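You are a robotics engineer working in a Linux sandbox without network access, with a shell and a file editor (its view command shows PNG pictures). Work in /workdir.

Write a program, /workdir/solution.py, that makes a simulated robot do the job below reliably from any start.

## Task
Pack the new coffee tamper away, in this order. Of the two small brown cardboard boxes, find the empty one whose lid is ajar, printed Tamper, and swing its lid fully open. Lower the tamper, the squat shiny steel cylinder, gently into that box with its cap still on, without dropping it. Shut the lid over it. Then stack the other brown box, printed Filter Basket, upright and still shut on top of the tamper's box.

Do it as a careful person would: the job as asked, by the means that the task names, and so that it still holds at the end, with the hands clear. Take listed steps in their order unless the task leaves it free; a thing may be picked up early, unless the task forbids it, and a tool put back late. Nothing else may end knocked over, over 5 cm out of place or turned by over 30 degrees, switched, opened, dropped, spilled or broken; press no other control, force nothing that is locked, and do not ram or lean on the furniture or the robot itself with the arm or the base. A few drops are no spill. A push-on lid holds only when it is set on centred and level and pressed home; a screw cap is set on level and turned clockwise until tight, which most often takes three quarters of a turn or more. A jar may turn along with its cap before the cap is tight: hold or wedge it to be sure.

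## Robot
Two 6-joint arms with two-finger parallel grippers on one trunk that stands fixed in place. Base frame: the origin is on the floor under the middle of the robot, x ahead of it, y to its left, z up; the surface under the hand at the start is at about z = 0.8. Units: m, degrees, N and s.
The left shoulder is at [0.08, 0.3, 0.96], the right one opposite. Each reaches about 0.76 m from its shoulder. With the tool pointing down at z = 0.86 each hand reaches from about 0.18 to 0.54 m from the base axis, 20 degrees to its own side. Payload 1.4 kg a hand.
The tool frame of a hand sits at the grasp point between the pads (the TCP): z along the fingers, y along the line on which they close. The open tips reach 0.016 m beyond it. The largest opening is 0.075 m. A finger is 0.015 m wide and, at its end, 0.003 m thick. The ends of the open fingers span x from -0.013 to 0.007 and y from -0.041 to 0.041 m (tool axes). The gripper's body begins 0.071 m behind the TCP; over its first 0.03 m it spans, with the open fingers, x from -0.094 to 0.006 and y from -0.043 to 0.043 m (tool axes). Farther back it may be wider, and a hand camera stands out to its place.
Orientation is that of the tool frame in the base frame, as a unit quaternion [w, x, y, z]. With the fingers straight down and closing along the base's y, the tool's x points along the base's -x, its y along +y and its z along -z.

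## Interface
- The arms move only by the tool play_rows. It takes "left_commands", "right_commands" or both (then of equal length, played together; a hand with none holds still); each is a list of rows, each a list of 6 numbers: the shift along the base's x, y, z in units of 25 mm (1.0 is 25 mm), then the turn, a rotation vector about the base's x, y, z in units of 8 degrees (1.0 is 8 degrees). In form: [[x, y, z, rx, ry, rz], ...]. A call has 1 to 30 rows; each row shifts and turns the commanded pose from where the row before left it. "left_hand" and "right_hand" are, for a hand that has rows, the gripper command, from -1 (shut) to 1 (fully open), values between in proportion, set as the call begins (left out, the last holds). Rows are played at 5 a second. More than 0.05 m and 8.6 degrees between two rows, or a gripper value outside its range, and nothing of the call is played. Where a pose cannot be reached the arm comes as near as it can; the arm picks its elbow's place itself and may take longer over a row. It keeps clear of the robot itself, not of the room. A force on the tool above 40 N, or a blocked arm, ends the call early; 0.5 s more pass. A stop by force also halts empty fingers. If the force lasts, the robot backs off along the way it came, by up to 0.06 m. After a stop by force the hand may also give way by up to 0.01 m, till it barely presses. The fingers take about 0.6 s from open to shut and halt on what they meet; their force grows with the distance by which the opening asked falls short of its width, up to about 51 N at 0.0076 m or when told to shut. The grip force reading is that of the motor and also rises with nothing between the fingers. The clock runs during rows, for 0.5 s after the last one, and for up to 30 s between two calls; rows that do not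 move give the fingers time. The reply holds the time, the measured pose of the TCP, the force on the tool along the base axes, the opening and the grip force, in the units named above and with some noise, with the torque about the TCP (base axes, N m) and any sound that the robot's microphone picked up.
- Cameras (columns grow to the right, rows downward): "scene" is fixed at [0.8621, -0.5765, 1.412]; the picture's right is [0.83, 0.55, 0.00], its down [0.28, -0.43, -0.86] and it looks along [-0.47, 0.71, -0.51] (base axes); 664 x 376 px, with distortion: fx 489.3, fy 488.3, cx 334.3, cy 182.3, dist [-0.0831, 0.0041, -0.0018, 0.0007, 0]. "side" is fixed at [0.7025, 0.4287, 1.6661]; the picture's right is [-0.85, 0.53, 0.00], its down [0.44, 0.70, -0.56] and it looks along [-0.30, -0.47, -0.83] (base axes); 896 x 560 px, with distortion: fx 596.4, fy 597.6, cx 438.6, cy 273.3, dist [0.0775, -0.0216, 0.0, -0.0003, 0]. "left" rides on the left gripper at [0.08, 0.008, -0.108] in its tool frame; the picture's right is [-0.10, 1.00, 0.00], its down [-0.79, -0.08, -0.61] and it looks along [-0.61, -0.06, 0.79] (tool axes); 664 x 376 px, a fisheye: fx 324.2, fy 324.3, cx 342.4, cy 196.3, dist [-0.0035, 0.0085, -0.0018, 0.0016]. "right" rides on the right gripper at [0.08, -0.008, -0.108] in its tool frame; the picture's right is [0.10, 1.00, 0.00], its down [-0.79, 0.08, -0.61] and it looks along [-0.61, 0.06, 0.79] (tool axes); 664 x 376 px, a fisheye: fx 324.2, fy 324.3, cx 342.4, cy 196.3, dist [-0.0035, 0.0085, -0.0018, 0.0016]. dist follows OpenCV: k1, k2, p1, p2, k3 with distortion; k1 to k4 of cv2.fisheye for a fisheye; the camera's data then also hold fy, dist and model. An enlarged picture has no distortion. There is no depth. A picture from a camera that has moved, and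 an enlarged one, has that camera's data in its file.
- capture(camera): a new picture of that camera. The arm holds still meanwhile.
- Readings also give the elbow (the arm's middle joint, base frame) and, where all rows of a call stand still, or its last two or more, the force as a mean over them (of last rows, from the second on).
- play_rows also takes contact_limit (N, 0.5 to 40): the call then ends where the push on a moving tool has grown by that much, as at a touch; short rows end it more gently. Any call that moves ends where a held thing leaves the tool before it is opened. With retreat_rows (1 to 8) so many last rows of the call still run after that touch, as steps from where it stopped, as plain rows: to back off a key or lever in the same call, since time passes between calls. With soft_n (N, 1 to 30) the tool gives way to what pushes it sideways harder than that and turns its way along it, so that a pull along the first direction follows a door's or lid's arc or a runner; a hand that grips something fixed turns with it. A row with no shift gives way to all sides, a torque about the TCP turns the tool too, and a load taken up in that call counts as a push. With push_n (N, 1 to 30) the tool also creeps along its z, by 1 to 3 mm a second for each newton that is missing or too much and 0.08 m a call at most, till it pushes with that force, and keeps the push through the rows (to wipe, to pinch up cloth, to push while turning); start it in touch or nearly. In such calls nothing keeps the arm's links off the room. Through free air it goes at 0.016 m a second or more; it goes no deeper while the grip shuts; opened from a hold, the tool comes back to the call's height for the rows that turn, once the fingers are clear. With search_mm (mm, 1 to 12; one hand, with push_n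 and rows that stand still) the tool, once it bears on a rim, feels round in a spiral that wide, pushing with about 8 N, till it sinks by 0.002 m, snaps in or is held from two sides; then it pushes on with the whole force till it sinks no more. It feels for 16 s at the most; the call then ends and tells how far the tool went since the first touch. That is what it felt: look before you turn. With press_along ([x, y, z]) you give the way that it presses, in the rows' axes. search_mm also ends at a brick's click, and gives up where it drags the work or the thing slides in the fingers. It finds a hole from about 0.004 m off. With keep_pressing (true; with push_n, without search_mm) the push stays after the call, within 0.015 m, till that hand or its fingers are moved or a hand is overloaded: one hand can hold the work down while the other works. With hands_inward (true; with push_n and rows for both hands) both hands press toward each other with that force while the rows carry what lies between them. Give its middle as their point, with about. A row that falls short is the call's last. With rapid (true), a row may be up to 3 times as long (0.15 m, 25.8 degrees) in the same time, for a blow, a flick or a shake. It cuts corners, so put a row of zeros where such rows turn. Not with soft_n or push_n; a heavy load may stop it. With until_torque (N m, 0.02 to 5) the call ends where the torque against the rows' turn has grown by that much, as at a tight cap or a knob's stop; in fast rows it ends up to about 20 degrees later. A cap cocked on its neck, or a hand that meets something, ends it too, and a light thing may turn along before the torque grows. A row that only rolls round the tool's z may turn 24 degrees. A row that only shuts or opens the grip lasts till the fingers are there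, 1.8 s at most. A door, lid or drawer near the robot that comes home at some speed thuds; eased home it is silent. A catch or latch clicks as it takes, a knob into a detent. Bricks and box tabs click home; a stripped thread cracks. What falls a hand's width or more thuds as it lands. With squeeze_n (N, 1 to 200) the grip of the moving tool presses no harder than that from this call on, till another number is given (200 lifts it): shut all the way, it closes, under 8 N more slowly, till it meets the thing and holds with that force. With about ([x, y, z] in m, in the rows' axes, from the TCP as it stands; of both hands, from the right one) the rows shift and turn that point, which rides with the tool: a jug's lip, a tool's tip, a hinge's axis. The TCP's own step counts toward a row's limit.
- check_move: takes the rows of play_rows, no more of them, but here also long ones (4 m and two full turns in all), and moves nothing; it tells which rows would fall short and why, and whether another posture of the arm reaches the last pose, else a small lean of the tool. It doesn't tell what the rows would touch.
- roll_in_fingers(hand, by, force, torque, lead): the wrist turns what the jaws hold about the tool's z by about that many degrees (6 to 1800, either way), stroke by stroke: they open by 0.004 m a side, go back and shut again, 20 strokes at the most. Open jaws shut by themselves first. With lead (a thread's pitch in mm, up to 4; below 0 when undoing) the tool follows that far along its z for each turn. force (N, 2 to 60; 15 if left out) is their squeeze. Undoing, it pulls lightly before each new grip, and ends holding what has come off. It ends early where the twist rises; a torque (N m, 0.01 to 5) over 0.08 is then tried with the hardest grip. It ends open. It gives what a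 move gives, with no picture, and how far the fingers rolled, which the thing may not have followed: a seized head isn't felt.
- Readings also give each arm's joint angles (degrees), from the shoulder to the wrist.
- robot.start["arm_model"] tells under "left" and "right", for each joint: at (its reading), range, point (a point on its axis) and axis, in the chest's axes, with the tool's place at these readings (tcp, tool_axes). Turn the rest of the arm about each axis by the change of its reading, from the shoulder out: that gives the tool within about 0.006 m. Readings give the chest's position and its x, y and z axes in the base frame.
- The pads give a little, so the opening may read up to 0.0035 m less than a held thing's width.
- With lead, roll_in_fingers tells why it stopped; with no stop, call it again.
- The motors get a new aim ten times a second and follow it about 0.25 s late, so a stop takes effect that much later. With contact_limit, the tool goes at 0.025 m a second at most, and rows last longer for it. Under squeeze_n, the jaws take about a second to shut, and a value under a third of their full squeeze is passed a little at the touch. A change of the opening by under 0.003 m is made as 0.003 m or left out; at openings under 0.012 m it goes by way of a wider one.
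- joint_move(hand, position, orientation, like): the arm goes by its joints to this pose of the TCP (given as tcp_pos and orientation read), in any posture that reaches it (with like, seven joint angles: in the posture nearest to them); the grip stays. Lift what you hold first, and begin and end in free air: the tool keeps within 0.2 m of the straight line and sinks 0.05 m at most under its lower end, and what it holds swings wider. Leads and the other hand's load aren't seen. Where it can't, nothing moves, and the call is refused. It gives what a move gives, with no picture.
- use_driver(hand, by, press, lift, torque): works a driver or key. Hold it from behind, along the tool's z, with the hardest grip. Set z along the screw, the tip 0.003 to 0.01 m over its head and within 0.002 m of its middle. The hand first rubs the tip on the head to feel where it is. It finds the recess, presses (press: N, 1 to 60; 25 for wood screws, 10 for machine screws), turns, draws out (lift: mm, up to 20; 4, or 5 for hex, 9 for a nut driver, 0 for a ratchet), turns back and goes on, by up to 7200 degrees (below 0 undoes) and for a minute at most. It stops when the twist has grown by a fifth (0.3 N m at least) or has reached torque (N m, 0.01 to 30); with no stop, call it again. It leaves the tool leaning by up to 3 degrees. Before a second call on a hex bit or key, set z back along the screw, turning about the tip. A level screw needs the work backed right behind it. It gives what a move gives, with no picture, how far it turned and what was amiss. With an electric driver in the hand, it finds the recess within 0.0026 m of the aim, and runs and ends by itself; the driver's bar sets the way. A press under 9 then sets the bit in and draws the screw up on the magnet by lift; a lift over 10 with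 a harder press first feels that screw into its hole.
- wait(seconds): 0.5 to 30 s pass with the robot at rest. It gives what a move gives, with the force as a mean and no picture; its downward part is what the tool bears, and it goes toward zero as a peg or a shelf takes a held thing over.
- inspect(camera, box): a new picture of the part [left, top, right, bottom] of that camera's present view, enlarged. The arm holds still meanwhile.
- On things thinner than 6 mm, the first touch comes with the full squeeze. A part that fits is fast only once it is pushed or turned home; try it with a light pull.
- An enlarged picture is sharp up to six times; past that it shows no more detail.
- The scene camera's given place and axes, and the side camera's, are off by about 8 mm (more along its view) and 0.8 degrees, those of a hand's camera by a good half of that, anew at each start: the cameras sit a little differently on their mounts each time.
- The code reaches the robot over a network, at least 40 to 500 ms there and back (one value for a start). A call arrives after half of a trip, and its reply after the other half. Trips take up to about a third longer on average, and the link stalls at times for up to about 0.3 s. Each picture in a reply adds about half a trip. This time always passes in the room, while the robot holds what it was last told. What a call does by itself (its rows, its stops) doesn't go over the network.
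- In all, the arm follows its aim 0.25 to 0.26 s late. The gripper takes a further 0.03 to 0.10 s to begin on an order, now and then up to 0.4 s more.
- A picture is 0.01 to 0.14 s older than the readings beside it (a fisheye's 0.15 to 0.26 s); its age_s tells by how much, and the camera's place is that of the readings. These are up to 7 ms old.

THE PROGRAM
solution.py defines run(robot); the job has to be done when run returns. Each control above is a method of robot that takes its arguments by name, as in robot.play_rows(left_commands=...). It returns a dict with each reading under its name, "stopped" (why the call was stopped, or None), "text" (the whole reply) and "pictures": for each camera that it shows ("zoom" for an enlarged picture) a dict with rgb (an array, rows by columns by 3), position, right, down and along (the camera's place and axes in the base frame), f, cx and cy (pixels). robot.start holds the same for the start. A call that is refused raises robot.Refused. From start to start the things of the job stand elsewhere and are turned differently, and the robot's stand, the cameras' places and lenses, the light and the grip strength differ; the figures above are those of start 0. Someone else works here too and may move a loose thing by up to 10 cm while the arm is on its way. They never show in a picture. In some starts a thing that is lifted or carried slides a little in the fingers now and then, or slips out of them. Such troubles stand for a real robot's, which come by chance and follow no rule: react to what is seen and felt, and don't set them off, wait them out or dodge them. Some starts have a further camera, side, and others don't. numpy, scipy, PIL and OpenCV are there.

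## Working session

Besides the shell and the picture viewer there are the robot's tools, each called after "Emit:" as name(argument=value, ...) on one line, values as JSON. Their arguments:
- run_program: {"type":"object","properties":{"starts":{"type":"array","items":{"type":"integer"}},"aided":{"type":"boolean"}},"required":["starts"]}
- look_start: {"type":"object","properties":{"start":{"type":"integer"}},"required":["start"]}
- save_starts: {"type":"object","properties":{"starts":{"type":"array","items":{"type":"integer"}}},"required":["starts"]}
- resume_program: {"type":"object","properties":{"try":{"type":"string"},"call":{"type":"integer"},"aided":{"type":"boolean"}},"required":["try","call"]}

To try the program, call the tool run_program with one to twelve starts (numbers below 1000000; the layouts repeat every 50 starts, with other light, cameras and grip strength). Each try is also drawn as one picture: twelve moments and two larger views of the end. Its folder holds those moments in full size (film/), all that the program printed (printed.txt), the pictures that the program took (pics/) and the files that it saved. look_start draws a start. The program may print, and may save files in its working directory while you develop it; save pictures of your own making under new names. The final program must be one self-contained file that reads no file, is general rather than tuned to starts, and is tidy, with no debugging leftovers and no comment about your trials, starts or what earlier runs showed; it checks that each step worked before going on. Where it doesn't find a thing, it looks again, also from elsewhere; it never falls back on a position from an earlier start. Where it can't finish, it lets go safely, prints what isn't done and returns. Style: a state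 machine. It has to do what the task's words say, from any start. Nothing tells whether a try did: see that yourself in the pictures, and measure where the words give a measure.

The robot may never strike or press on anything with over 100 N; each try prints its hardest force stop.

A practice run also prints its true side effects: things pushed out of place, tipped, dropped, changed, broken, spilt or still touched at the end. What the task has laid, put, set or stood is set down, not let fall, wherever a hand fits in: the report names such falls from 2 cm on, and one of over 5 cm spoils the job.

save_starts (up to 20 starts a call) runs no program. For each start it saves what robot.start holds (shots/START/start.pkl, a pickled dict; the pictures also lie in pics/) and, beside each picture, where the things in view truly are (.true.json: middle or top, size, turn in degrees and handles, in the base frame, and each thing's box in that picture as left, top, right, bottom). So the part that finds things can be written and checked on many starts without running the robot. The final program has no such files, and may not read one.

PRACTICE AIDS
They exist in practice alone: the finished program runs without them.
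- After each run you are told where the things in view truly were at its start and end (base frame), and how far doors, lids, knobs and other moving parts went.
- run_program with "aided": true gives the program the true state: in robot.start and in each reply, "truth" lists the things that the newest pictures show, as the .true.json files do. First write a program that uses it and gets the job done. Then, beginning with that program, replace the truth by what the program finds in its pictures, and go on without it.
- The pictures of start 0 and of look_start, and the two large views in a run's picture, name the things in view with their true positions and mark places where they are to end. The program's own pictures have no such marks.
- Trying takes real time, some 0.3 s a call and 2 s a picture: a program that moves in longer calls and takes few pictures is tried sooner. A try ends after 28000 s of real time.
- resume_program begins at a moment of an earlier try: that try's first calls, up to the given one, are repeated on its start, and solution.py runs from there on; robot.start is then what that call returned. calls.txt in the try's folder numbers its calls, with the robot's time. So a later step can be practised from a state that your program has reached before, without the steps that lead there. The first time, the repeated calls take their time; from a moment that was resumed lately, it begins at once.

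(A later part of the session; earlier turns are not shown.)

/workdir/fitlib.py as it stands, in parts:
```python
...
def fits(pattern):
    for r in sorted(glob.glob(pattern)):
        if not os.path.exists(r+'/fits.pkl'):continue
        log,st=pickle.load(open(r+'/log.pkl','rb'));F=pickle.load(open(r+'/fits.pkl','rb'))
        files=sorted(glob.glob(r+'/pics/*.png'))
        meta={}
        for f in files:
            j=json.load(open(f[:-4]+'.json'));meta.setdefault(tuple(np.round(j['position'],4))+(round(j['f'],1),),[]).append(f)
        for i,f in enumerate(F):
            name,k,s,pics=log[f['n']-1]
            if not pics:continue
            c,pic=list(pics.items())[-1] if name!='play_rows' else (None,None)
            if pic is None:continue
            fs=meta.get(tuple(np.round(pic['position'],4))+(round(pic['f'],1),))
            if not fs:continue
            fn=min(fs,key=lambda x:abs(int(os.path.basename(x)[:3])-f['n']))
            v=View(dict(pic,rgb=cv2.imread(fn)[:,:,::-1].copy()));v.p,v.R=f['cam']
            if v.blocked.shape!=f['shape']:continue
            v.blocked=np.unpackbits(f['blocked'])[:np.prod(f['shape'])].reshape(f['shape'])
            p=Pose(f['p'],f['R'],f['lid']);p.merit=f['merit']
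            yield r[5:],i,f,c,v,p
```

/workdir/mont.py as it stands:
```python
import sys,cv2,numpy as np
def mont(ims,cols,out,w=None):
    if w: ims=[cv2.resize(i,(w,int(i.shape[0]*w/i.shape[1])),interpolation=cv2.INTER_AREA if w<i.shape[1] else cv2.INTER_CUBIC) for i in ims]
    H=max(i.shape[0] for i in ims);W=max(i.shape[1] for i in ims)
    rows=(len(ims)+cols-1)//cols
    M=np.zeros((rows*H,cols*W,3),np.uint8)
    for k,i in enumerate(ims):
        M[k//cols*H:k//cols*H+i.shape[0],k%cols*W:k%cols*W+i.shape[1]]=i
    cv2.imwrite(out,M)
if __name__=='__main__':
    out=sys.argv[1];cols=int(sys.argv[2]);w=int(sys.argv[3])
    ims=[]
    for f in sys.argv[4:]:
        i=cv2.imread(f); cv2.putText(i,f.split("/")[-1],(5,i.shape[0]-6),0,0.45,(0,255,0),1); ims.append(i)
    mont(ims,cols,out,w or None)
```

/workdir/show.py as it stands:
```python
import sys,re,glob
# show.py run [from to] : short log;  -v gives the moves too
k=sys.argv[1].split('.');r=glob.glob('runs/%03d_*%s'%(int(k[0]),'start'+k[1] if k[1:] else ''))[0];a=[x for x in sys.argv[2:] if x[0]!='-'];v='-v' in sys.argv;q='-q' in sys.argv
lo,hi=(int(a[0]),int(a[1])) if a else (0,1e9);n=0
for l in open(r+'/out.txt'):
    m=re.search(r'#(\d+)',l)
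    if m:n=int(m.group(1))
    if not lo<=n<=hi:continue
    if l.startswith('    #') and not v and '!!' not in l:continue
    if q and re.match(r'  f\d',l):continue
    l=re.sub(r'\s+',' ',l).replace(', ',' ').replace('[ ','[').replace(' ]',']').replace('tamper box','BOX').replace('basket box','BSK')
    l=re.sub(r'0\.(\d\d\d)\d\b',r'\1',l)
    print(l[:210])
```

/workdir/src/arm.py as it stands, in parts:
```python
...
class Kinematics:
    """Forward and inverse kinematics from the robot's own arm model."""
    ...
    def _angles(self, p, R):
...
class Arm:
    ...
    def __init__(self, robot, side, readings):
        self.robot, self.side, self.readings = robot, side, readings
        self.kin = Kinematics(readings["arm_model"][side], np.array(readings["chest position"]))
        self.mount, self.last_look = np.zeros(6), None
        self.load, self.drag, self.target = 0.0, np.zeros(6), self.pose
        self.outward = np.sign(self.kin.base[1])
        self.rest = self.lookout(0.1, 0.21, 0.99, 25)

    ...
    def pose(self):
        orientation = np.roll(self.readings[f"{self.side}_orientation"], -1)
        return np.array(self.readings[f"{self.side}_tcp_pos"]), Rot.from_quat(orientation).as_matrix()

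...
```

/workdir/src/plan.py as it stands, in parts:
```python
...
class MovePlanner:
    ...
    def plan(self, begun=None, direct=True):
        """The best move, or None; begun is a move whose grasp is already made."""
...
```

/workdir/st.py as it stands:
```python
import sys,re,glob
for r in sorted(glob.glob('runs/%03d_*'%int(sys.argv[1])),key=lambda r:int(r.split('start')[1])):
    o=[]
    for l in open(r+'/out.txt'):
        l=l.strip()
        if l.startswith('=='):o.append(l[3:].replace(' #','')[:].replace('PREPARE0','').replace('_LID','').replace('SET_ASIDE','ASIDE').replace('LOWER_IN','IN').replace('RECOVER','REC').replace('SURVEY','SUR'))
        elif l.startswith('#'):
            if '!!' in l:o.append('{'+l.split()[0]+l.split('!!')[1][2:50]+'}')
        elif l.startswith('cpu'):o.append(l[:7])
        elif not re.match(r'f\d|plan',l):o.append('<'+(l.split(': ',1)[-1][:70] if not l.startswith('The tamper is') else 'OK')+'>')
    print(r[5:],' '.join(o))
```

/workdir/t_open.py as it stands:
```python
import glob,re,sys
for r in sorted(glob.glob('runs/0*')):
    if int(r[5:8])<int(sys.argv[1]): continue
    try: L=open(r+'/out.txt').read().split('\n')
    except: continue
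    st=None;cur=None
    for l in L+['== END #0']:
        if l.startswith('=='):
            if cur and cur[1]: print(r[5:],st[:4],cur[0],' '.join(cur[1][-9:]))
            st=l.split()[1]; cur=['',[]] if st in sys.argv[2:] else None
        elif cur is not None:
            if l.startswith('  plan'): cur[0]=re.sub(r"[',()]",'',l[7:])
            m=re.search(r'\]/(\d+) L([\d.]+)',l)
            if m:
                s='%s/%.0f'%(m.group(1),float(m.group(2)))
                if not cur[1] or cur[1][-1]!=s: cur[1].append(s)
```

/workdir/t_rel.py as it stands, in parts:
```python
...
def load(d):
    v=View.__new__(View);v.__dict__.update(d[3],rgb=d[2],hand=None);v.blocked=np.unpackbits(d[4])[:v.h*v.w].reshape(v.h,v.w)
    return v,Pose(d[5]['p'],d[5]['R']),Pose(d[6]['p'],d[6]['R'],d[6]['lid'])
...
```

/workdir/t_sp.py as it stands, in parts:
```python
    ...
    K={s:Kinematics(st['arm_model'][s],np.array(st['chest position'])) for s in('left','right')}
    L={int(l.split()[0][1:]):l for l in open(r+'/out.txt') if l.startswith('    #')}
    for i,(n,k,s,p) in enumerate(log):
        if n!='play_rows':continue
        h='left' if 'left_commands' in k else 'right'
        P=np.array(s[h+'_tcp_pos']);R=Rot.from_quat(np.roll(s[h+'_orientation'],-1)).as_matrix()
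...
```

Emit:
run_program(starts=[13,140,119,22,21,28,34,47], aided=true)

```text
start 13: the program ran to its end; ended at 309 s after 169 calls; force stops 0; side effects: none; picture: runs/024_start13/film.png
truly, at the start (base frame, m): tamper box lid middle [0.522, -0.189, 0.894], turned to 44.3 degrees (shut 0.0, open 150.0); coffee tamper middle [0.751, 0.058, 0.845], turned -70.0 degrees; tamper box middle [0.527, -0.188, 0.834], turned -83.0 degrees; basket box middle [0.79, 0.237, 0.832], turned 104.0 degrees; tamping mat middle [0.66, -0.33, 0.803], turned -86.0 degrees; espresso cup middle [0.625, 0.51, 0.828], turned 180.0 degrees; kitchen scale tare button middle [0.594, -0.615, 0.819], slid to -0.0 (shut 0.0, open 0.002); espresso cup middle [0.64, 0.6, 0.828], turned 110.0 degrees; kitchen scale middle [0.68, -0.56, 0.809], turned -90.0 degrees; basket box lid middle [0.786, 0.236, 0.864], turned to -0.0 degrees (shut 0.0, open 150.0); milk pitcher middle [0.751, 0.485, 0.847], turned 60.0 degrees; bubble wrap middle [0.744, 0.081, 0.803], its own corners [[0.695, 0.178, 0.809], [0.697, -0.017, 0.809], [0.803, -0.02, 0.803], [0.795, 0.179, 0.803]], 100% lying open; tamper cap middle [0.751, 0.058, 0.818], turned -70.0 degrees; teaspoon middle [0.815, -0.36, 0.807], turned -10.0 degrees
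truly, at the end (base frame, m): tamper box lid middle [0.532, -0.191, 0.868], turned to -0.0 degrees (shut 0.0, open 150.0); tamper box middle [0.528, -0.192, 0.834], turned -78.0 degrees; basket box middle [0.525, -0.194, 0.901], turned 12.0 degrees; basket box lid middle [0.524, -0.19, 0.934], turned to -0.0 degrees (shut 0.0, open 150.0); tamping mat middle [0.66, -0.33, 0.803], turned -86.0 degrees; espresso cup middle [0.625, 0.51, 0.828], turned 180.0 degrees
truly, parts that move: tamper box lid turns from 0 (shut) to 150 (open) degrees: 44.3 at the start, -0 to 150 on the way, -0 at the end; kitchen scale tare button slides from 0 (shut) to 2 (open) mm: -0 at the start, -0 to -0 on the way, -0 at the end; basket box lid turns from 0 (shut) to 150 (open) degrees: -0 at the start, -0 to -0 on the way, -0 at the end; steam wand turns from 0 (shut) to 55 (open) degrees: -0 at the start, -0 to -0 on the way, -0 at the end

start 140: the program ran to its end; ended at 269 s after 158 calls; force stops 0; side effects: none; picture: runs/024_start140/film.png
truly, at the start (base frame, m): tamper box lid middle [0.455, -0.189, 0.894], turned to 44.3 degrees (shut 0.0, open 150.0); coffee tamper middle [0.701, -0.042, 0.845], turned -70.0 degrees; tamper box middle [0.46, -0.19, 0.834], turned -101.0 degrees; basket box middle [0.68, 0.246, 0.832], turned 75.0 degrees; espresso cup middle [0.575, 0.41, 0.828], turned 180.0 degrees; tamping mat middle [0.61, -0.43, 0.803], turned -86.0 degrees; espresso cup middle [0.59, 0.5, 0.828], turned 110.0 degrees; basket box lid middle [0.676, 0.247, 0.864], turned to -0.0 degrees (shut 0.0, open 150.0); milk pitcher middle [0.701, 0.385, 0.847], turned 60.0 degrees; tamper cap middle [0.701, -0.042, 0.818], turned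 -70.0 degrees; bubble wrap middle [0.694, -0.019, 0.803], its own corners [[0.645, 0.078, 0.809], [0.647, -0.117, 0.809], [0.753, -0.12, 0.803], [0.745, 0.079, 0.803]], 100% lying open; teaspoon middle [0.765, -0.46, 0.807], turned -10.0 degrees; kitchen scale middle [0.63, -0.66, 0.809], turned -90.0 degrees; brew lever middle [0.647, 0.62, 1.048], turned to -0.0 degrees (shut 0.0, open 62.0); kitchen scale tare button middle [0.544, -0.715, 0.819], slid to -0.0 (shut 0.0, open 0.002)
truly, at the end (base frame, m): tamper box lid middle [0.463, -0.191, 0.868], turned to -0.0 degrees (shut 0.0, open 150.0); tamper box middle [0.459, -0.19, 0.834], turned -101.0 degrees; basket box middle [0.46, -0.196, 0.901], turned 77.0 degrees; basket box lid middle [0.456, -0.195, 0.934], turned to -0.0 degrees (shut 0.0, open 150.0); espresso cup middle [0.575, 0.41, 0.828], turned 180.0 degrees; espresso cup middle [0.59, 0.5, 0.828], turned 110.0 degrees; tamping mat middle [0.61, -0.43, 0.803], turned -86.0 degrees
truly, parts that move: tamper box lid turns from 0 (shut) to 150 (open) degrees: 44.3 at the start, -0 to 150 on the way, -0 at the end; basket box lid turns from 0 (shut) to 150 (open) degrees: -0 at the start, -0 to -0 on the way, -0 at the end; brew lever turns from 0 (shut) to 62 (open) degrees: -0 at the start, -0 to -0 on the way, -0 at the end; kitchen scale tare button slides from 0 (shut) to 2 (open) mm: -0 at the start, -0 to -0 on the way, -0 at the end; steam wand turns from 0 (shut) to 55 (open) degrees: -0 at the start, -0 to -0 on the way, -0 at the end

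start 119: the program ran to its end; ended at 315 s after 146 calls; force stops 0; side effects: none; picture: runs/024_start119/film.png
truly, at the start (base frame, m): tamper box lid middle [0.595, -0.146, 0.894], turned to 44.3 degrees (shut 0.0, open 150.0); coffee tamper middle [0.701, 0.008, 0.845], turned -70.0 degrees; tamper box middle [0.6, -0.146, 0.834], turned -85.0 degrees; basket box middle [0.728, 0.259, 0.832], turned 82.0 degrees; tamping mat middle [0.61, -0.38, 0.803], turned -86.0 degrees; espresso cup middle [0.575, 0.46, 0.828], turned 180.0 degrees; espresso cup middle [0.59, 0.55, 0.828], turned 110.0 degrees; basket box lid middle [0.724, 0.26, 0.864], turned to -0.0 degrees (shut 0.0, open 150.0); milk pitcher middle [0.701, 0.435, 0.847], turned 60.0 degrees; kitchen scale middle [0.63, -0.61, 0.809], turned -90.0 degrees; kitchen scale tare button middle [0.544, -0.665, 0.819], slid to -0.0 (shut 0.0, open 0.002); bubble wrap middle [0.694, 0.031, 0.803], its own corners [[0.645, 0.128, 0.809], [0.647, -0.067, 0.809], [0.753, -0.07, 0.803], [0.745, 0.129, 0.803]], 100% lying open; teaspoon middle [0.765, -0.41, 0.807], turned -10.0 degrees; tamper cap middle [0.701, 0.008, 0.818], turned -70.0 degrees; sugar bowl middle [0.79, -0.495, 0.82], turned -90.0 degrees
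truly, at the end (base frame, m): 
truly, parts that move: tamper box lid turns from 0 (shut) to 150 (open) degrees: 44.3 at the start, 42.5 to 150 on the way, 150 at the end; basket box lid turns from 0 (shut) to 150 (open) degrees: -0 at the start, -0 to -0 on the way, -0 at the end; kitchen scale tare button slides from 0 (shut) to 2 (open) mm: -0 at the start, -0 to -0 on the way, -0 at the end

start 22: the program ran to its end; ended at 361 s after 195 calls; force stops 0; side effects: none; picture: runs/024_start22/film.png
truly, at the start (base frame, m): tamper box lid middle [0.568, -0.207, 0.894], turned to 44.3 degrees (shut 0.0, open 150.0); coffee tamper middle [0.651, -0.042, 0.845], turned -70.0 degrees; tamper box middle [0.563, -0.207, 0.834], turned 92.0 degrees; basket box middle [0.672, 0.157, 0.832], turned 140.0 degrees; espresso cup middle [0.525, 0.41, 0.828], turned 180.0 degrees; tamping mat middle [0.56, -0.43, 0.803], turned -86.0 degrees; espresso cup middle [0.54, 0.5, 0.828], turned 110.0 degrees; milk pitcher middle [0.651, 0.385, 0.847], turned 60.0 degrees; basket box lid middle [0.669, 0.154, 0.864], turned to -0.0 degrees (shut 0.0, open 150.0); tamper cap middle [0.651, -0.042, 0.818], turned -70.0 degrees; bubble wrap middle [0.644, -0.019, 0.803], its own corners [[0.595, 0.078, 0.809], [0.597, -0.117, 0.809], [0.703, -0.12, 0.803], [0.695, 0.079, 0.803]], 100% lying open; teaspoon middle [0.715, -0.46, 0.807], turned -10.0 degrees; brew lever middle [0.597, 0.62, 1.048], turned to -0.0 degrees (shut 0.0, open 62.0); kitchen scale middle [0.58, -0.66, 0.809], turned -90.0 degrees; sugar bowl middle [0.74, -0.545, 0.82], turned -90.0 degrees; kitchen scale tare button middle [0.494, -0.715, 0.819], slid to -0.0 (shut 0.0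, open 0.002)
truly, at the end (base frame, m): tamper box lid middle [0.565, -0.206, 0.868], turned to -0.0 degrees (shut 0.0, open 150.0); tamper box middle [0.569, -0.206, 0.834], turned 91.0 degrees; basket box middle [0.572, -0.208, 0.901], turned 91.0 degrees; espresso cup middle [0.525, 0.41, 0.828], turned 180.0 degrees; basket box lid middle [0.567, -0.208, 0.934], turned to -0.0 degrees (shut 0.0, open 150.0); espresso cup middle [0.54, 0.5, 0.828], turned 110.0 degrees; tamping mat middle [0.56, -0.43, 0.803], turned -86.0 degrees; milk pitcher middle [0.651, 0.385, 0.847], turned 60.0 degrees; brew lever middle [0.597, 0.62, 1.048], turned to -0.0 degrees (shut 0.0, open 62.0)
truly, parts that move: tamper box lid turns from 0 (shut) to 150 (open) degrees: 44.3 at the start, -0 to 150 on the way, -0 at the end; basket box lid turns from 0 (shut) to 150 (open) degrees: -0 at the start, -0 to -0 on the way, -0 at the end; brew lever turns from 0 (shut) to 62 (open) degrees: -0 at the start, -0 to -0 on the way, -0 at the end; kitchen scale tare button slides from 0 (shut) to 2 (open) mm: -0 at the start, -0 to -0 on the way, -0 at the end; steam wand turns from 0 (shut) to 55 (open) degrees: -0 at the start, -0 to -0 on the way, -0 at the end; steam knob turns from 0 (shut) to 120 (open) degrees: 0 at the start, 0 to 0 on the way, 0 at the end

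start 21: the program ran to its end; ended at 418 s after 193 calls; force stops 0; side effects: none; picture: runs/024_start21/film.png
truly, at the start (base frame, m): tamper box lid middle [0.592, -0.213, 0.894], turned to 44.3 degrees (shut 0.0, open 150.0); coffee tamper middle [0.701, 0.008, 0.845], turned -70.0 degrees; tamper box middle [0.587, -0.212, 0.834], turned 78.0 degrees; basket box middle [0.521, 0.272, 0.832], turned 156.0 degrees; basket box lid middle [0.519, 0.268, 0.864], turned to -0.0 degrees (shut 0.0, open 150.0); tamping mat middle [0.61, -0.38, 0.803], turned -86.0 degrees; espresso cup middle [0.575, 0.46, 0.828], turned 180.0 degrees; espresso cup middle [0.59, 0.55, 0.828], turned 110.0 degrees; milk pitcher middle [0.701, 0.435, 0.847], turned 60.0 degrees; kitchen scale middle [0.63, -0.61, 0.809], turned -90.0 degrees; kitchen scale tare button middle [0.544, -0.665, 0.819], slid to -0.0 (shut 0.0, open 0.002); bubble wrap middle [0.694, 0.031, 0.803], its own corners [[0.645, 0.128, 0.809], [0.647, -0.067, 0.809], [0.753, -0.07, 0.803], [0.745, 0.129, 0.803]], 100% lying open; teaspoon middle [0.765, -0.41, 0.807], turned -10.0 degrees; tamper cap middle [0.701, 0.008, 0.818], turned -70.0 degrees; sugar bowl middle [0.79, -0.495, 0.82], turned -90.0 degrees
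truly, at the end (base frame, m): tamper box lid middle [0.587, -0.211, 0.868], turned to -0.0 degrees (shut 0.0, open 150.0); tamper box middle [0.591, -0.212, 0.834], turned 78.0 degrees; basket box middle [0.589, -0.213, 0.901], turned 78.0 degrees; basket box lid middle [0.585, -0.212, 0.934], turned to -0.0 degrees (shut 0.0, open 150.0); espresso cup middle [0.575, 0.46, 0.828], turned 180.0 degrees; tamping mat middle [0.61, -0.38, 0.803], turned -86.0 degrees; espresso cup middle [0.59, 0.55, 0.828], turned 110.0 degrees
truly, parts that move: tamper box lid turns from 0 (shut) to 150 (open) degrees: 44.3 at the start, -0 to 150 on the way, -0 at the end; basket box lid turns from 0 (shut) to 150 (open) degrees: -0 at the start, -0 to 0.1 on the way, -0 at the end; kitchen scale tare button slides from 0 (shut) to 2 (open) mm: -0 at the start, -0 to -0 on the way, -0 at the end; brew lever turns from 0 (shut) to 62 (open) degrees: -0 at the start, -0 to -0 on the way, -0 at the end

start 28: the program ran to its end; ended at 408 s after 200 calls; force stops 0; side effects: none; picture: runs/024_start28/film.png
truly, at the start (base frame, m): tamper box lid middle [0.529, -0.19, 0.894], turned to 44.3 degrees (shut 0.0, open 150.0); coffee tamper middle [0.651, -0.042, 0.845], turned -70.0 degrees; tamper box middle [0.524, -0.19, 0.834], turned 87.0 degrees; basket box middle [0.666, 0.247, 0.832], turned 24.0 degrees; espresso cup middle [0.525, 0.41, 0.828], turned 180.0 degrees; tamping mat middle [0.56, -0.43, 0.803], turned -86.0 degrees; espresso cup middle [0.54, 0.5, 0.828], turned 110.0 degrees; basket box lid middle [0.664, 0.251, 0.864], turned to -0.0 degrees (shut 0.0, open 150.0); milk pitcher middle [0.651, 0.385, 0.847], turned 60.0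 degrees; tamper cap middle [0.651, -0.042, 0.818], turned -70.0 degrees; bubble wrap middle [0.644, -0.019, 0.803], its own corners [[0.595, 0.078, 0.809], [0.597, -0.117, 0.809], [0.703, -0.12, 0.803], [0.695, 0.079, 0.803]], 100% lying open; teaspoon middle [0.715, -0.46, 0.807], turned -10.0 degrees; brew lever middle [0.597, 0.62, 1.048], turned to -0.0 degrees (shut 0.0, open 62.0); kitchen scale middle [0.58, -0.66, 0.809], turned -90.0 degrees; sugar bowl middle [0.74, -0.545, 0.82], turned -90.0 degrees; kitchen scale tare button middle [0.494, -0.715, 0.819], slid to -0.0 (shut 0.0, open 0.002)
truly, at the end (base frame, m): tamper box lid middle [0.533, -0.187, 0.868], turned to -0.0 degrees (shut 0.0, open 150.0); tamper box middle [0.537, -0.188, 0.834], turned 87.0 degrees; basket box middle [0.544, -0.188, 0.901], turned -94.0 degrees; basket box lid middle [0.548, -0.188, 0.934], turned to 0.3 degrees (shut 0.0, open 150.0); espresso cup middle [0.525, 0.41, 0.828], turned 180.0 degrees; espresso cup middle [0.54, 0.5, 0.828], turned 110.0 degrees; tamping mat middle [0.56, -0.43, 0.803], turned -86.0 degrees; milk pitcher middle [0.651, 0.385, 0.847], turned 60.0 degrees
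truly, parts that move: tamper box lid turns from 0 (shut) to 150 (open) degrees: 44.3 at the start, -0 to 150 on the way, -0 at the end; basket box lid turns from 0 (shut) to 150 (open) degrees: -0 at the start, -0 to 0.8 on the way, 0.3 at the end; brew lever turns from 0 (shut) to 62 (open) degrees: -0 at the start, -0 to -0 on the way, -0 at the end; kitchen scale tare button slides from 0 (shut) to 2 (open) mm: -0 at the start, -0 to -0 on the way, -0 at the end; steam wand turns from 0 (shut) to 55 (open) degrees: -0 at the start, -0 to -0 on the way, -0 at the end; steam knob turns from 0 (shut) to 120 (open) degrees: 0 at the start, 0 to 0 on the way, 0 at the end

start 34: the program ran to its end; ended at 346 s after 198 calls; force stops 0; side effects: none; picture: runs/024_start34/film.png
truly, at the start (base frame, m): tamper box lid middle [0.482, -0.278, 0.894], turned to 44.3 degrees (shut 0.0, open 150.0); coffee tamper middle [0.651, -0.042, 0.845], turned -70.0 degrees; tamper box middle [0.477, -0.278, 0.834], turned 87.0 degrees; basket box middle [0.545, 0.222, 0.832], turned -100.0 degrees; basket box lid middle [0.549, 0.221, 0.864], turned to -0.0 degrees (shut 0.0, open 150.0); espresso cup middle [0.525, 0.41, 0.828], turned 180.0 degrees; espresso cup middle [0.54, 0.5, 0.828], turned 110.0 degrees; milk pitcher middle [0.651, 0.385, 0.847], turned 60.0 degrees; kitchen scale tare button middle [0.494, -0.715, 0.819], slid to -0.0 (shut 0.0, open 0.002); kitchen scale middle [0.58, -0.66, 0.809], turned -90.0 degrees; tamping mat middle [0.56, -0.43, 0.803], turned -86.0 degrees; bubble wrap middle [0.644, -0.019, 0.803], its own corners [[0.595, 0.078, 0.809], [0.597, -0.117, 0.809], [0.703, -0.12, 0.803], [0.695, 0.079, 0.803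]], 100% lying open; brew lever middle [0.597, 0.62, 1.048], turned to -0.0 degrees (shut 0.0, open 62.0); sponge middle [0.57, -0.82, 0.816]; tamper cap middle [0.651, -0.042, 0.818], turned -70.0 degrees; glass carafe middle [0.804, 0.472, 0.871], turned -90.0 degrees
truly, at the end (base frame, m): tamper box lid middle [0.478, -0.277, 0.868], turned to -0.0 degrees (shut 0.0, open 150.0); tamper box middle [0.483, -0.278, 0.834], turned 87.0 degrees; basket box middle [0.48, -0.276, 0.901], turned 177.0 degrees; basket box lid middle [0.48, -0.28, 0.934], turned to -0.0 degrees (shut 0.0, open 150.0); espresso cup middle [0.525, 0.41, 0.828], turned 180.0 degrees; espresso cup middle [0.54, 0.5, 0.828], turned 110.0 degrees; tamping mat middle [0.56, -0.43, 0.803], turned -86.0 degrees; milk pitcher middle [0.651, 0.385, 0.847], turned 60.0 degrees; brew lever middle [0.597, 0.62, 1.048], turned to -0.0 degrees (shut 0.0, open 62.0)
truly, parts that move: tamper box lid turns from 0 (shut) to 150 (open) degrees: 44.3 at the start, -0 to 150 on the way, -0 at the end; basket box lid turns from 0 (shut) to 150 (open) degrees: -0 at the start, -0 to -0 on the way, -0 at the end; kitchen scale tare button slides from 0 (shut) to 2 (open) mm: -0 at the start, -0 to -0 on the way, -0 at the end; brew lever turns from 0 (shut) to 62 (open) degrees: -0 at the start, -0 to -0 on the way, -0 at the end; steam wand turns from 0 (shut) to 55 (open) degrees: -0 at the start, -0 to -0 on the way, -0 at the end

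start 47: the program ran to its end; ended at 282 s after 169 calls; force stops 0; side effects: none; picture: runs/024_start47/film.png
truly, at the start (base frame, m): tamper box lid middle [0.481, -0.286, 0.894], turned to 44.3 degrees (shut 0.0, open 150.0); coffee tamper middle [0.701, -0.042, 0.845], turned -70.0 degrees; tamper box middle [0.476, -0.287, 0.834], turned 97.0 degrees; basket box middle [0.539, 0.077, 0.832], turned 164.0 degrees; espresso cup middle [0.575, 0.41, 0.828], turned 180.0 degrees; basket box lid middle [0.538, 0.073, 0.864], turned to -0.0 degrees (shut 0.0, open 150.0); espresso cup middle [0.59, 0.5, 0.828], turned 110.0 degrees; milk pitcher middle [0.701, 0.385, 0.847], turned 60.0 degrees; kitchen scale tare button middle [0.544, -0.715, 0.819], slid to -0.0 (shut 0.0, open 0.002); kitchen scale middle [0.63, -0.66, 0.809], turned -90.0 degrees; tamping mat middle [0.61, -0.43, 0.803], turned -86.0 degrees; brew lever middle [0.647, 0.62, 1.048], turned to -0.0 degrees (shut 0.0, open 62.0); bubble wrap middle [0.694, -0.019, 0.803], its own corners [[0.645, 0.078, 0.809], [0.647, -0.117, 0.809], [0.753, -0.12, 0.803], [0.745, 0.079, 0.803]], 100% lying open
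truly, at the end (base frame, m): tamper box lid middle [0.429, -0.29, 0.868], turned to -0.0 degrees (shut 0.0, open 150.0); coffee tamper middle [0.434, -0.288, 0.842], turned -54.0 degrees; tamper box middle [0.433, -0.289, 0.834], turned 96.0 degrees; basket box middle [0.435, -0.291, 0.901], turned 100.0 degrees; basket box lid middle [0.431, -0.292, 0.934], turned to 0.1 degrees (shut 0.0, open 150.0); espresso cup middle [0.575, 0.41, 0.828], turned 180.0 degrees; espresso cup middle [0.59, 0.5, 0.828], turned 110.0 degrees; tamping mat middle [0.61, -0.43, 0.803], turned -86.0 degrees
truly, parts that move: tamper box lid turns from 0 (shut) to 150 (open) degrees: 44.3 at the start, -0 to 150 on the way, -0 at the end; basket box lid turns from 0 (shut) to 150 (open) degrees: -0 at the start, -0 to 0.2 on the way, 0.1 at the end; kitchen scale tare button slides from 0 (shut) to 2 (open) mm: -0 at the start, -0 to -0 on the way, -0 at the end; brew lever turns from 0 (shut) to 62 (open) degrees: -0 at the start, -0 to -0 on the way, -0 at the end
```

```bash
cd /workdir; python3 st.py 24 | cut -c1-600; python3 t_open.py 24 SHUT_LID OPEN_LID| cut -c1-170
```

```text
024_start13  SUR6 OPEN12 PICK29 ASIDE44 PICK61 IN71 SHUT108 PICK136 STACK148 CHECK166 <OK> cpu 23 
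024_start21  SUR6 OPEN12 PICK34 ASIDE50 PICK67 IN81 SHUT107 PICK137 ASIDE146 PICK163 STACK173 CHECK190 <OK> cpu 24 
024_start22  SUR6 OPEN12 PICK32 ASIDE45 PICK63 IN73 SHUT109 {#127'heard: thud']} PICK137 ASIDE150 PICK163 STACK175 CHECK192 <OK> cpu 24 
024_start28  SUR6 OPEN12 PICK29 ASIDE45 PICK62 IN72 SHUT96 <something is in the way of the right hand> REC104 SUR108 SHUT112 {#131'heard: thud']} PICK142 ASIDE154 PICK168 STACK180 CHECK197 <OK> cpu 27 
024_start34  SUR6 OPEN12 PICK26 ASIDE44 PICK55 IN66 SHUT116 {#133'heard: thud']} PICK140 ASIDE149 PICK167 STACK179 CHECK195 <OK> cpu 23 
024_start47  SUR6 OPEN12 PICK30 ASIDE40 PICK50 IN62 SHUT93 {#127'heard: thud']} PICK133 STACK150 CHECK166 <OK> cpu 21 
024_start119  SUR6 OPEN12 <the tamper box isn't where it was last seen> REC18 SUR22 OPEN27 PICK49 ASIDE68 PICK84 IN97 <the box has moved> REC99 SUR102 IN106 <the box has moved> REC108 SUR111 IN115 <the box has moved> REC117 SUR120 IN124 <the box has moved> GIVE_UP126 <lower the tamper into it; shut its lid; stack the basket box on it.> ASIDE126 REC142 cpu 22 
024_start140  SUR6 OPEN12 PICK30 ASIDE45 PICK59 IN71 SHUT107 PICK130 STACK140 CHECK155 <OK> cpu 20 
024_start119 OPEN right tilt 30 over 15 0.075 0/44 0/42
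024_start119 OPEN right tilt 14 over 11 0.075 0/42 0/55 0/83 0/108 0/131 2/150 0/150
024_start13 OPEN left tilt 78 over -5 0.075 0/44 0/62 0/85 0/110 0/132 2/150 0/150
024_start13 SHUT right tilt 22 over -22 0.075 0/150 0/128 0/100 0/77 0/51 0/31 0/6 0/2 0/0
024_start140 OPEN right tilt 37 over -4 0.075 0/44 0/60 0/84 0/109 0/133 3/150 0/150
024_start140 SHUT right tilt 22 over -19 0.075 0/150 0/129 0/102 0/78 0/55 0/31 0/5 0/4 0/2
024_start21 OPEN right tilt 44 over -9 0.0 0/44 0/59 0/83 0/108 0/127 2/150 1/150 0/150
024_start21 SHUT right tilt 46 over 16 0.075 0/150 0/134 0/96 0/77 0/53 0/30 0/6 0/4 0/1
024_start22 OPEN right tilt 30 over -13 0.0 0/44 0/60 0/84 0/107 0/130 3/150 1/150 0/150
024_start22 SHUT right tilt 48 over 50 0.0 0/150 0/127 0/95 0/76 0/8
024_start28 OPEN right tilt 30 over -13 0.0 0/44 0/58 0/84 0/108 0/132 4/150 3/150 0/150
024_start28 SHUT right tilt 30 over 15 0.075 0/150
024_start28 SHUT right tilt 38 over 40 0.0 0/147 0/146 0/116 0/91 0/66 0/0
024_start34 OPEN right tilt 22 over -22 0.075 0/44 0/59 0/86 0/107 0/131 2/150 0/150
024_start34 SHUT right tilt 14 over 7 0.075 0/150 0/124 0/103 0/78 0/55 0/31 0/6 0/4 0/3
024_start47 OPEN right tilt 22 over -22 0.075 0/44 0/59 0/83 0/109 1/128 2/150 0/150
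024_start47 SHUT right tilt 8 over 8 0.075 0/150 0/116 0/114 0/102 0/88 0/1
```

```bash
cd /workdir && python3 show.py 24.47 93 130 -v | cut -c1-150; python3 show.py 24.119 12 27 | cut -c1-160;  python3 show.py 24.119 84 111 | cut -c1-160
```

```text
 f33 #93 fit BOX [488.4 -284.5 802.8] yaw -174.9 tilt [-3.2 -0.4] lid 149.5 m0.76 s0.76 l0.73 v0.88 ERR [1.8 0.6 1.8] y-0.9 l-0.5 
 f34 #93 fit tamper [488.6 -284. 808.8] yaw -174.9 tilt [-3.8 -0.8] lid 0.0 m0.69 s0.69 l0.50 v0.54 ERR [-1. -2.8 5.6] y0.0 l0.0 
== SHUT_LID #93 
 plan ('right' 'tilt 8' 'over 8' 0.075) 
 #94 t161 r n14 [527 -284 985] lag [-0. -0.4 -1.6] F [-3.0 -1.0 -1.4] op 075 0.2 | B[479 -286 834]/0 L150.0 [539 77 832]/0 
 f35 #95 fit BOX [490.5 -281.5 802.4] yaw -175.4 tilt [-3.8 -0.5] lid 150.5 m0.71 s0.71 l0.69 v1.00 ERR [-0.5 3. 5.2] y-1.4 l0.5 
 #96 t164 r n10 [0.532 -282 0.931] lag [0.8 -0.7 2.5] F [4.5 0.2 0.3] op 075 0.1 | B[479 -286 834]/0 L150.0 [539 77 832]/0 
 #97 t165 r n3 [0.532 -282 0.933] lag [0.2 -0.3 0.1] F [5.2 1.4 0.2] op 075 0.0 | B[479 -286 834]/0 L150.0 [539 77 832]/0 
 f36 #98 fit BOX [487.9 -282.2 801.1] yaw -174.7 tilt [-3.4 -0.7] lid 149.8 m0.73 s0.73 l0.75 v0.95 ERR [1. 2.3 4.] y-0.7 l-0.2 
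 #99 t167 r n3 [0.533 -0.283 934] lag [0.4 0.1 -1.1] F [2.8 1.4 0.0] op 075 0.1 | B[479 -286 834]/0 L150.0 [539 77 832]/0 
 f37 #100 fit BOX [487.7 -282.4 800.9] yaw -174.9 tilt [-3.4 -0.6] lid 149.5 m0.71 s0.71 l0.69 v0.95 ERR [0.8 2.3 3.8] y-0.9 l-0.5 
 #101 t169 r n9 [539 -284 892] lag [-1.7 1.1 -3.7] F [-1.3 -0.3 3.3] op 075 0.1 | B[479 -286 834]/0 L150.0 [539 77 832]/0 
 #102 t170 r n3 [540 -284 892] lag [-0.7 0.9 -3.1] F [2.3 0.4 4.8] op 075 0.1 | B[479 -286 834]/0 L150.0 [539 77 832]/0 
 #103 t172 r n3 [539 -0.284 891] lag [-1.2 0.1 -2.8] F [-3.2 -0.2 3.9] op 074 0.1 | B[479 -286 834]/0 L150.0 [539 77 832]/0 
 f38 #104 fit BOX [484.7 -283.8 799.] yaw -175.0 tilt [-3.3 -0.8] lid 151.0 m0.80 s0.80 l0.76 v0.93 ERR [0.4 0.9 2.4] y0.0 l1.0 
 #105 t173 r n2 [539 -284 891] lag [-1.1 -0.4 -5.9] F [-5.2 -0.6 5.3] op 074 0.1 | B[479 -286 834]/0 L150.0 [539 77 832]/0 
 #106 t174 r n3 [539 -284 891] lag [-1. 0.3 -4.7] F [-5.2 -0.5 7.1] op 074 0.1 | B[479 -286 834]/0 L150.0 [539 77 832]/0 
 #107 t176 r n3 [0.54 -0.285 890] lag [-1.1 -0. -3.8] F [-5.6 0.3 8.1] op 074 0.0 | B[479 -286 834]/0 L150.0 [539 77 832]/0 
 #108 t177 r n3 [540 -285 889] lag [-0.7 0. -3.6] F [-4.4 0.0 8.9] op 074 0.0 | B[479 -286 834]/0 L150.0 [539 77 832]/0 
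 #109 t178 r n3 [540 -285 889] lag [-0.9 0. -3.6] F [-4.7 -0.1 10.0] op 074 0.0 | B[479 -286 834]/0 L150.0 [539 77 832]/0 
 #110 t179 r n3 [540 -285 889] lag [-1.6 0.4 -3.4] F [-0.6 0.2 11.9] op 074 0.0 | B[479 -286 834]/0 L150.0 [539 77 832]/0 
 #111 t180 r n3 [540 -285 889] lag [-1.6 0.6 -3.] F [-2.6 0.2 12.1] op 074 0.2 | B[480 -286 834]/0 L150.0 [539 77 832]/0 
 f39 #112 fit BOX [484.8 -284.2 796.7] yaw -174.8 tilt [-2.8 -1.] lid 150.7 m0.80 s0.80 l0.79 v0.93 ERR [0.3 0.2 -0.5] y0.2 l0.7 
 #113 t182 r n2 [540 -285 888] lag [-1.5 -0.1 -5.3] F [-4.8 1.3 13.6] op 074 0.0 | B[480 -286 834]/0 L150.0 [539 77 832]/0 
 #114 t183 r n3 [541 -285 887] lag [-0.9 -0. -4.] F [-4.2 2.5 14.4] op 074 0.1 | B[480 -286 834]/0 L150.0 [539 77 832]/0 
 #115 t184 r n3 [541 -285 887] lag [-0.8 0.1 -3.8] F [-4.7 0.2 16.2] op 074 0.0 | B[480 -286 834]/0 L150.0 [539 77 832]/0 
 #116 t185 r n3 [541 -285 886] lag [-1.8 0.1 -3.3] F [-3.3 1.2 17.3] op 074 0.1 | B[480 -287 834]/0 L150.0 [539 77 832]/0 
 #117 t186 r n3 [541 -286 886] lag [-1.6 0.3 -3.3] F [-4.0 1.8 18.7] op 074 0.1 | B[480 -287 834]/0 L150.0 [539 77 832]/0 
 #118 t188 r n3 [541 -286 886] lag [-1.6 0.6 -3.1] F [-2.2 0.9 18.9] op 074 0.0 | B[480 -287 834]/0 L150.0 [539 77 832]/0 
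 #119 t189 r n3 [541 -286 886] lag [-1.7 0.7 -2.9] F [-3.2 1.5 19.8] op 074 0.1 | B[480 -287 834]/0 L150.0 [539 77 832]/0 
 f40 #120 fit BOX [485.6 -284.9 794.6] yaw -175.1 tilt [-3.1 -1.] lid 151.5 m0.80 s0.80 l0.76 v0.93 ERR [0.8 0.5 -2.4] y-0.1 l1.5 
 #121 t193 r n15 [535 -287 892] lag [-19.6 -1.1 17.9] F [6.2 0.7 10.2] op 074 0.1 | B[480 -287 834]/0 L150.0 [539 77 832]/0 
 #122 t197 r n16 [0.451 -288 0.884] lag [36.9 -2.8 45.1] F [8.7 1.3 -0.2] op 075 0.1 | B[432 -289 834]/0 L115.8 [539 77 832]/0 
 #123 t201 r n20 [458 -0.293 930] lag [4.1 -0.2 -0.1] F [5.7 0.5 0.5] op 075 0.1 | B[432 -289 834]/0 L114.0 [539 77 832]/0 
 #124 t203 r n7 [443 -0.295 922] lag [-0.9 0.1 -1.9] F [4.0 -0.3 0.3] op 075 0.0 | B[432 -289 834]/0 L101.9 [539 77 832]/0 
 #125 t206 r n8 [429 -296 902] lag [-0. 0.4 1.2] F [4.9 0.6 1.6] op 075 0.0 | B[432 -289 834]/0 L88.1 [539 77 832]/0 
 #126 t209 r n14 [419 -296 0.884] lag [0.5 -0.1 -0.6] F [5.2 0.2 -0.2] op 075 0.0 | B[432 -289 834]/0 L1.3 [539 77 832]/0 
 #127 t211 r n7 [419 -297 882] lag [0.5 0.3 -1.4] F [0.2 -0.3 2.8] op 075 0.1 | B[432 -289 834]/0 L-0.0 [539 77 832]/0 !! ['heard: thud'] 
 #128 t213 r n7 [419 -297 882] lag [0.2 0.5 -3.7] F [-0.5 0.1 3.1] op 075 0.1 | B[432 -289 834]/0 L-0.0 [539 77 832]/0 
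 #129 t215 r n7 [420 -297 882] lag [-0.4 0.5 -6.3] F [-0.4 0.4 4.5] op 074 0.0 | B[433 -289 834]/0 L-0.0 [539 77 832]/0 
 #130 t217 r n7 [419 -298 883] lag [0.7 0.9 -1.7] F [-0.4 -0.4 -1.6] op 075 0.0 | B[433 -289 834]/0 L-0.0 [539 77 832]/0 
== OPEN_LID #12 
 plan ('right' 'tilt 30' 'over 16' 0.075) 
 f7 #14 fit BOX [595.9 -145.3 798.2] yaw 3.2 tilt [1.6 0.1] lid 43.8 m0.79 s0.79 l0.76 v1.00 ERR [0.4 0.9 -1.3] y-1.8 l-0.5 
 plan ('right' 'tilt 30' 'over 15' 0.075) 
 f8 #16 fit BOX [594.6 -145.5 798.] yaw 3.0 tilt [1.8 0.] lid 43.9 m0.77 s0.77 l0.75 v0.96 ERR [-0.1 0.5 -1.4] y-2.0 l-0.4 
 f9 #18 fit BOX [598. -145.4 797.8] yaw 1.8 tilt [0. -0.2] lid 42.3 m0.35 s0.35 l0.44 v0.99 ERR [21.1 45.3 -2.3] y-3.2 l-0.2 
OPEN_LID: the BOX isn't where it was last seen 
== RECOVER #18 
== SURVEY #22 
 f10 #24 rec BOX [581.7 -202.5 794.7] yaw 3.9 tilt [-0.1 0.2] lid 43.2 m0.70 s0.77 l0.78 v1.00 ERR [4.6 -11.3 -5.3] y-1.1 l0.7 
 f11 #25 rec tamper [7.067e+02 1.000e-01 8.015e+02] yaw 0.0 tilt [-0.5 -0.3] lid 0.0 m0.72 s0.72 l0.50 v1.00 ERR [5.2 -8.2 -3.5] y0.0 l0.0 
 f12 #26 rec BSK [734.5 253.6 798.4] yaw 82.1 tilt [-0.4 -0.2] lid 0.0 m0.84 s0.84 l0.50 v0.96 ERR [6. -5.5 -1.6] y0.1 l0.0 
== OPEN_LID #27 
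 plan ('right' 'tilt 22' 'over 13' 0.075) 
 f24 #84 fit tamper [471.3 -37.2 800.4] yaw 7.6 tilt [2. -1.9] lid 0.0 m0.62 s0.62 l0.50 v0.88 ERR [5.2 2.9 1.5] y0.0 l0.0 
== PICK #84 
 plan ('right' 30 (0.054 -0.003 0.3) 24 'cost 2.8' None 'turn' 21) 
 f25 #86 fit tamper [470. -42.7 800.7] yaw 7.6 tilt [1.6 -0.5] lid 0.0 m0.70 s0.70 l0.50 v1.00 ERR [4.4 -0. 1.7] y0.0 l0.0 
 f26 #89 fit tamper [470.1 -41.2 800.8] yaw 7.6 tilt [1.2 -0.8] lid 0.0 m0.74 s0.74 l0.50 v1.00 ERR [2. 1.5 0.8] y0.0 l0.0 
 f27 #91 fit tamper [468.6 -38.8 800.6] yaw 7.6 tilt [1.3 -0.8] lid 0.0 m0.75 s0.75 l0.50 v1.00 ERR [0.6 4. 0.6] y0.0 l0.0 
 f28 #93 fit tamper [468.7 -38.9 800.6] yaw 7.6 tilt [1.1 -0.9] lid -0.0 m0.73 s0.73 l0.50 v1.00 ERR [0.5 3.6 0.6] y0.0 l-0.0 
 f29 #95 fit tamper [469.2 -39.8 800.5] yaw 7.6 tilt [0.7 -0.9] lid 0.0 m0.78 s0.78 l0.50 v1.00 ERR [0. 3.1 0.5] y0.0 l0.0 
 f30 #97 fit tamper [469.1 -39.7 800.2] yaw 7.6 tilt [1.2 -1.1] lid 0.0 m0.73 s0.73 l0.50 v0.83 ERR [0.5 3. 0.3] y0.0 l0.0 
== LOWER_IN #97 
 f31 #99 fit tamper [446.6 -187. 906.1] yaw 22.3 tilt [6.9 7.9] lid 0.0 m0.72 s0.72 l0.50 v0.83 ERR [3.9 3.5 1.3] y0.0 l0.0 
 f32 #99 fit BOX [573.6 -196. 800.] yaw 2.7 tilt [3.2 0.2] lid 157.4 m0.77 s0.77 l0.67 v0.90 ERR [7.1 -4.3 7.2] y-2.3 l7.4 
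LOWER_IN: the box has moved 
== RECOVER #99 
 f33 #102 fit tamper [450.6 -401.9 919.1] yaw -8.5 tilt [11.3 4.] lid 0.0 m0.79 s0.79 l0.50 v0.83 ERR [6.5 2. 0.7] y-0.0 l0.0 
== SURVEY #102 
 f34 #104 rec BOX [581.4 -202.2 795.1] yaw 4.1 tilt [-0.2 0.3] lid 150.1 m0.73 s0.82 l0.86 v1.00 ERR [5.2 -10.8 -4.9] y-0.9 l0.1 
 f35 #105 rec BSK [734.5 253.7 798.5] yaw 82.0 tilt [-0.5 -0.2] lid 0.0 m0.82 s0.84 l0.50 v0.96 ERR [6. -5.5 -1.5] y0.0 l0.0 
 plan ('right' 30 (0.054 -0.003 0.3) 24 'cost 2.2' None 'turn' 21) 
== LOWER_IN #106 
 f36 #108 fit tamper [438.9 -196.1 895.3] yaw 24.1 tilt [7.1 6.8] lid 0.0 m0.74 s0.74 l0.50 v0.83 ERR [3.6 5.2 0.7] y0.0 l0.0 
 f37 #108 fit BOX [575.2 -193.3 798.4] yaw 2.6 tilt [2.8 0.1] lid 156.9 m0.74 s0.74 l0.60 v0.91 ERR [7.3 -2. 5.3] y-2.4 l6.9 
LOWER_IN: the box has moved 
== RECOVER #108 
 f38 #111 fit tamper [440.2 -399.7 918.1] yaw -5.8 tilt [10.7 3.4] lid 0.0 m0.77 s0.77 l0.50 v0.83 ERR [6.4 1.5 0.7] y-0.0 l0.0 
== SURVEY #111 
```

```bash
cd /workdir && cat > t_tilt.py <<'E'
from fitlib import *
import re
for r in sorted(glob.glob('runs/02[0134]_*')):
    log,st=pickle.load(open(r+'/log.pkl','rb'))
    K={s:Kinematics(st['arm_model'][s],np.array(st['chest position'])) for s in('left','right')}
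    state=None;plan=None;done=False;o=[]
    for l in open(r+'/out.txt'):
        if l.startswith('=='):state=l.split()[1];done=False
        elif l.startswith('  plan (') and 'turn' in l:plan=l.split(',')[:2]
        elif l.startswith('    #') and state in('LOWER_IN','STACK') and not done:
            n,k,s,p=log[int(l.split()[0][1:])-1];h='left' if 'left_commands' in k else 'right'
            if h+'_hand' in k:
                P=np.array(s[h+'_tcp_pos']);R=Rot.from_quat(np.roll(s[h+'_orientation'],-1)).as_matrix()
                o.append('%s %s%+.0f sp%.0f/%.0f'%(state[0],plan[1],np.degrees(np.arccos(-R[2,2]))-int(plan[1]),1000*K[h]._angles(P,R)[1],1000*K[h]._angles(P+[0,0,.08 if state[0]=='L' else .02],R)[1]));done=True
    print(r[5:].replace('_start','.'),*o,end=' | ')
E
python3 t_tilt.py; grep -n "f3[89] \|f40 " runs/024_start47/out.txt | cut -c1-30; python3 mont.py v/a.png 3 400 runs/024_start47/fit_037.jpg runs/024_start47/fit_038.jpg runs/024_start47/fit_040.jpg
```

```text
020.10 L  18+4 sp122/83 S  49+9 sp89/81 | 020.11 L  30+2 sp61/29 | 020.12 L  18+2 sp86/51 S  52+1 sp202/193 | 020.13 | 020.3 L  18+2 sp144/104 S  55+1 sp90/83 | 020.45 L  18-2 sp235/184 S  71+3 sp209/202 | 020.5 L  18-2 sp133/94 S  58+4 sp149/142 | 020.6 L  18-0 sp54/22 S  46+3 sp141/133 | 020.8 L  24+2 sp80/45 | 020.9 L  18+2 sp81/47 S  40+2 sp170/160 | 021.102 L  40-5 sp26/-2 S  55+2 sp20/14 | 021.11 L  30-0 sp48/16 S  67-2 sp12/6 | 021.119 L  36-1 sp42/12 S  46+7 sp102/95 | 021.123 L  18+1 sp109/72 S  55+4 sp138/131 | 021.13 | 021.137 L  40-3 sp43/14 S  55+3 sp137/129 | 021.140 L  18-1 sp133/94 S  55+2 sp55/48 | 021.146 L  18+4 sp145/104 S  61+2 sp96/90 | 021.148 L  18-2 sp119/82 S  52+2 sp116/109 | 021.149 L  40+2 sp47/19 S  52+3 sp108/101 | 021.45 L  18-2 sp167/125 S  71+1 sp186/180 |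 021.8 L  24+1 sp69/35 | 023.119 | 023.123 L  18+0 sp113/76 S  55+0 sp124/116 | 023.13 | 023.14 L  18-1 sp218/169 S  55+3 sp142/135 | 023.140 | 023.146 L  18+4 sp149/109 S  61-1 sp81/74 | 023.15 L  18+6 sp188/145 S  52+6 sp167/158 | 023.16 L  30+1 sp51/20 S  63-6 sp49/44 | 023.17 L  18-3 sp130/92 S  61-1 sp56/51 | 023.21 | 023.22 L  24+1 sp51/19 S  40+2 sp102/94 | 023.8 L  24+1 sp77/42 S  58-1 sp16/10 | 024.119 | 024.13 L  18+1 sp54/20 S  69-0 sp39/34 | 024.140 L  18-1 sp120/83 S  61+2 sp39/33 | 024.21 L  30+2 sp59/28 S  43+1 sp91/82 | 024.22 L  24+0 sp48/16 S  40+2 sp104/96 | 024.28 L  18-1 sp55/22 S  40+4 sp129/120 | 024.34 L  18+3 sp117/79 S  36+5 sp190/178 | 024.47 L  18+3 sp119/81 S  52+3 sp288/275 | 122:  f38 #104 fit tamper box 
130:  f39 #112 fit tamper box 
138:  f40 #120 fit tamper box 
```

View /workdir/v/a.png

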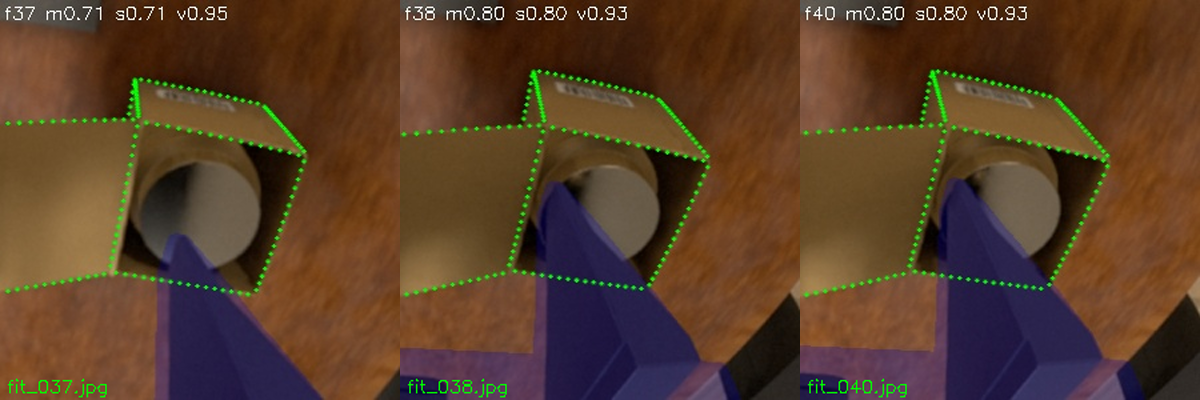

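```bash
cd /workdir && cat > t_stall.py <<'E'
import glob,re,numpy as np
for r in sorted(glob.glob('runs/02[0134]_*')):
    prev=None;st=0;seq=[]
    for l in open(r+'/out.txt'):
        m=re.match(r'    #(\d+) t\d+ (\w) n(\d+) .*? lag \[(.*?)\] F (\[.*?\])',l)
        if not m: prev=prev if l.startswith('  f') else None; st=0;continue
        lag=np.array(m.group(4).split(),float)
        if m.group(3)=='3' and prev is not None and np.linalg.norm(prev)>0:
            n=np.linalg.norm(prev);a=lag@prev/n
            st=st+1 if a>max(.7*n,2.5) else 0
            seq=seq[-3:]+[lag.tolist()]
            if st==2 or st==3:print(r[5:],'#'+m.group(1),st,seq[-3:],m.group(5))
        else: st=0;seq=[lag.tolist()]
        prev=lag
E
python3 t_stall.py | cut -c1-150
```

```text
021_start11 #201 2 [[0.4, 0.5, 0.2], [4.5, -0.3, 4.1], [1.9, 0.3, 6.9]] [-5.2, 0.6, -0.4]
021_start148 #63 2 [[0.2, 0.7, 2.9], [0.4, -0.0, 3.6], [0.2, -0.3, 3.8]] [1.1, 0.4, -3.0]
023_start16 #48 2 [[-0.4, 0.3, -4.1], [-1.1, 0.7, -3.0], [-0.6, 0.2, -2.7]] [3.0, -1.3, -0.6]
024_start28 #103 2 [[1.0, 4.7, -13.2], [-0.5, 3.2, -10.8], [-0.8, 2.3, -10.2]] [-6.0, -4.0, 9.9]
024_start47 #103 2 [[-1.7, 1.1, -3.7], [-0.7, 0.9, -3.1], [-1.2, 0.1, -2.8]] [-3.2, -0.2, 3.9]
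024_start47 #107 2 [[-1.1, -0.4, -5.9], [-1.0, 0.3, -4.7], [-1.1, -0.0, -3.8]] [-5.6, 0.3, 8.1]
024_start47 #108 3 [[-1.0, 0.3, -4.7], [-1.1, -0.0, -3.8], [-0.7, 0.0, -3.6]] [-4.4, 0.0, 8.9]
024_start47 #115 2 [[-1.5, -0.1, -5.3], [-0.9, -0.0, -4.0], [-0.8, 0.1, -3.8]] [-4.7, 0.2, 16.2]
024_start47 #116 3 [[-0.9, -0.0, -4.0], [-0.8, 0.1, -3.8], [-1.8, 0.1, -3.3]] [-3.3, 1.2, 17.3]
```

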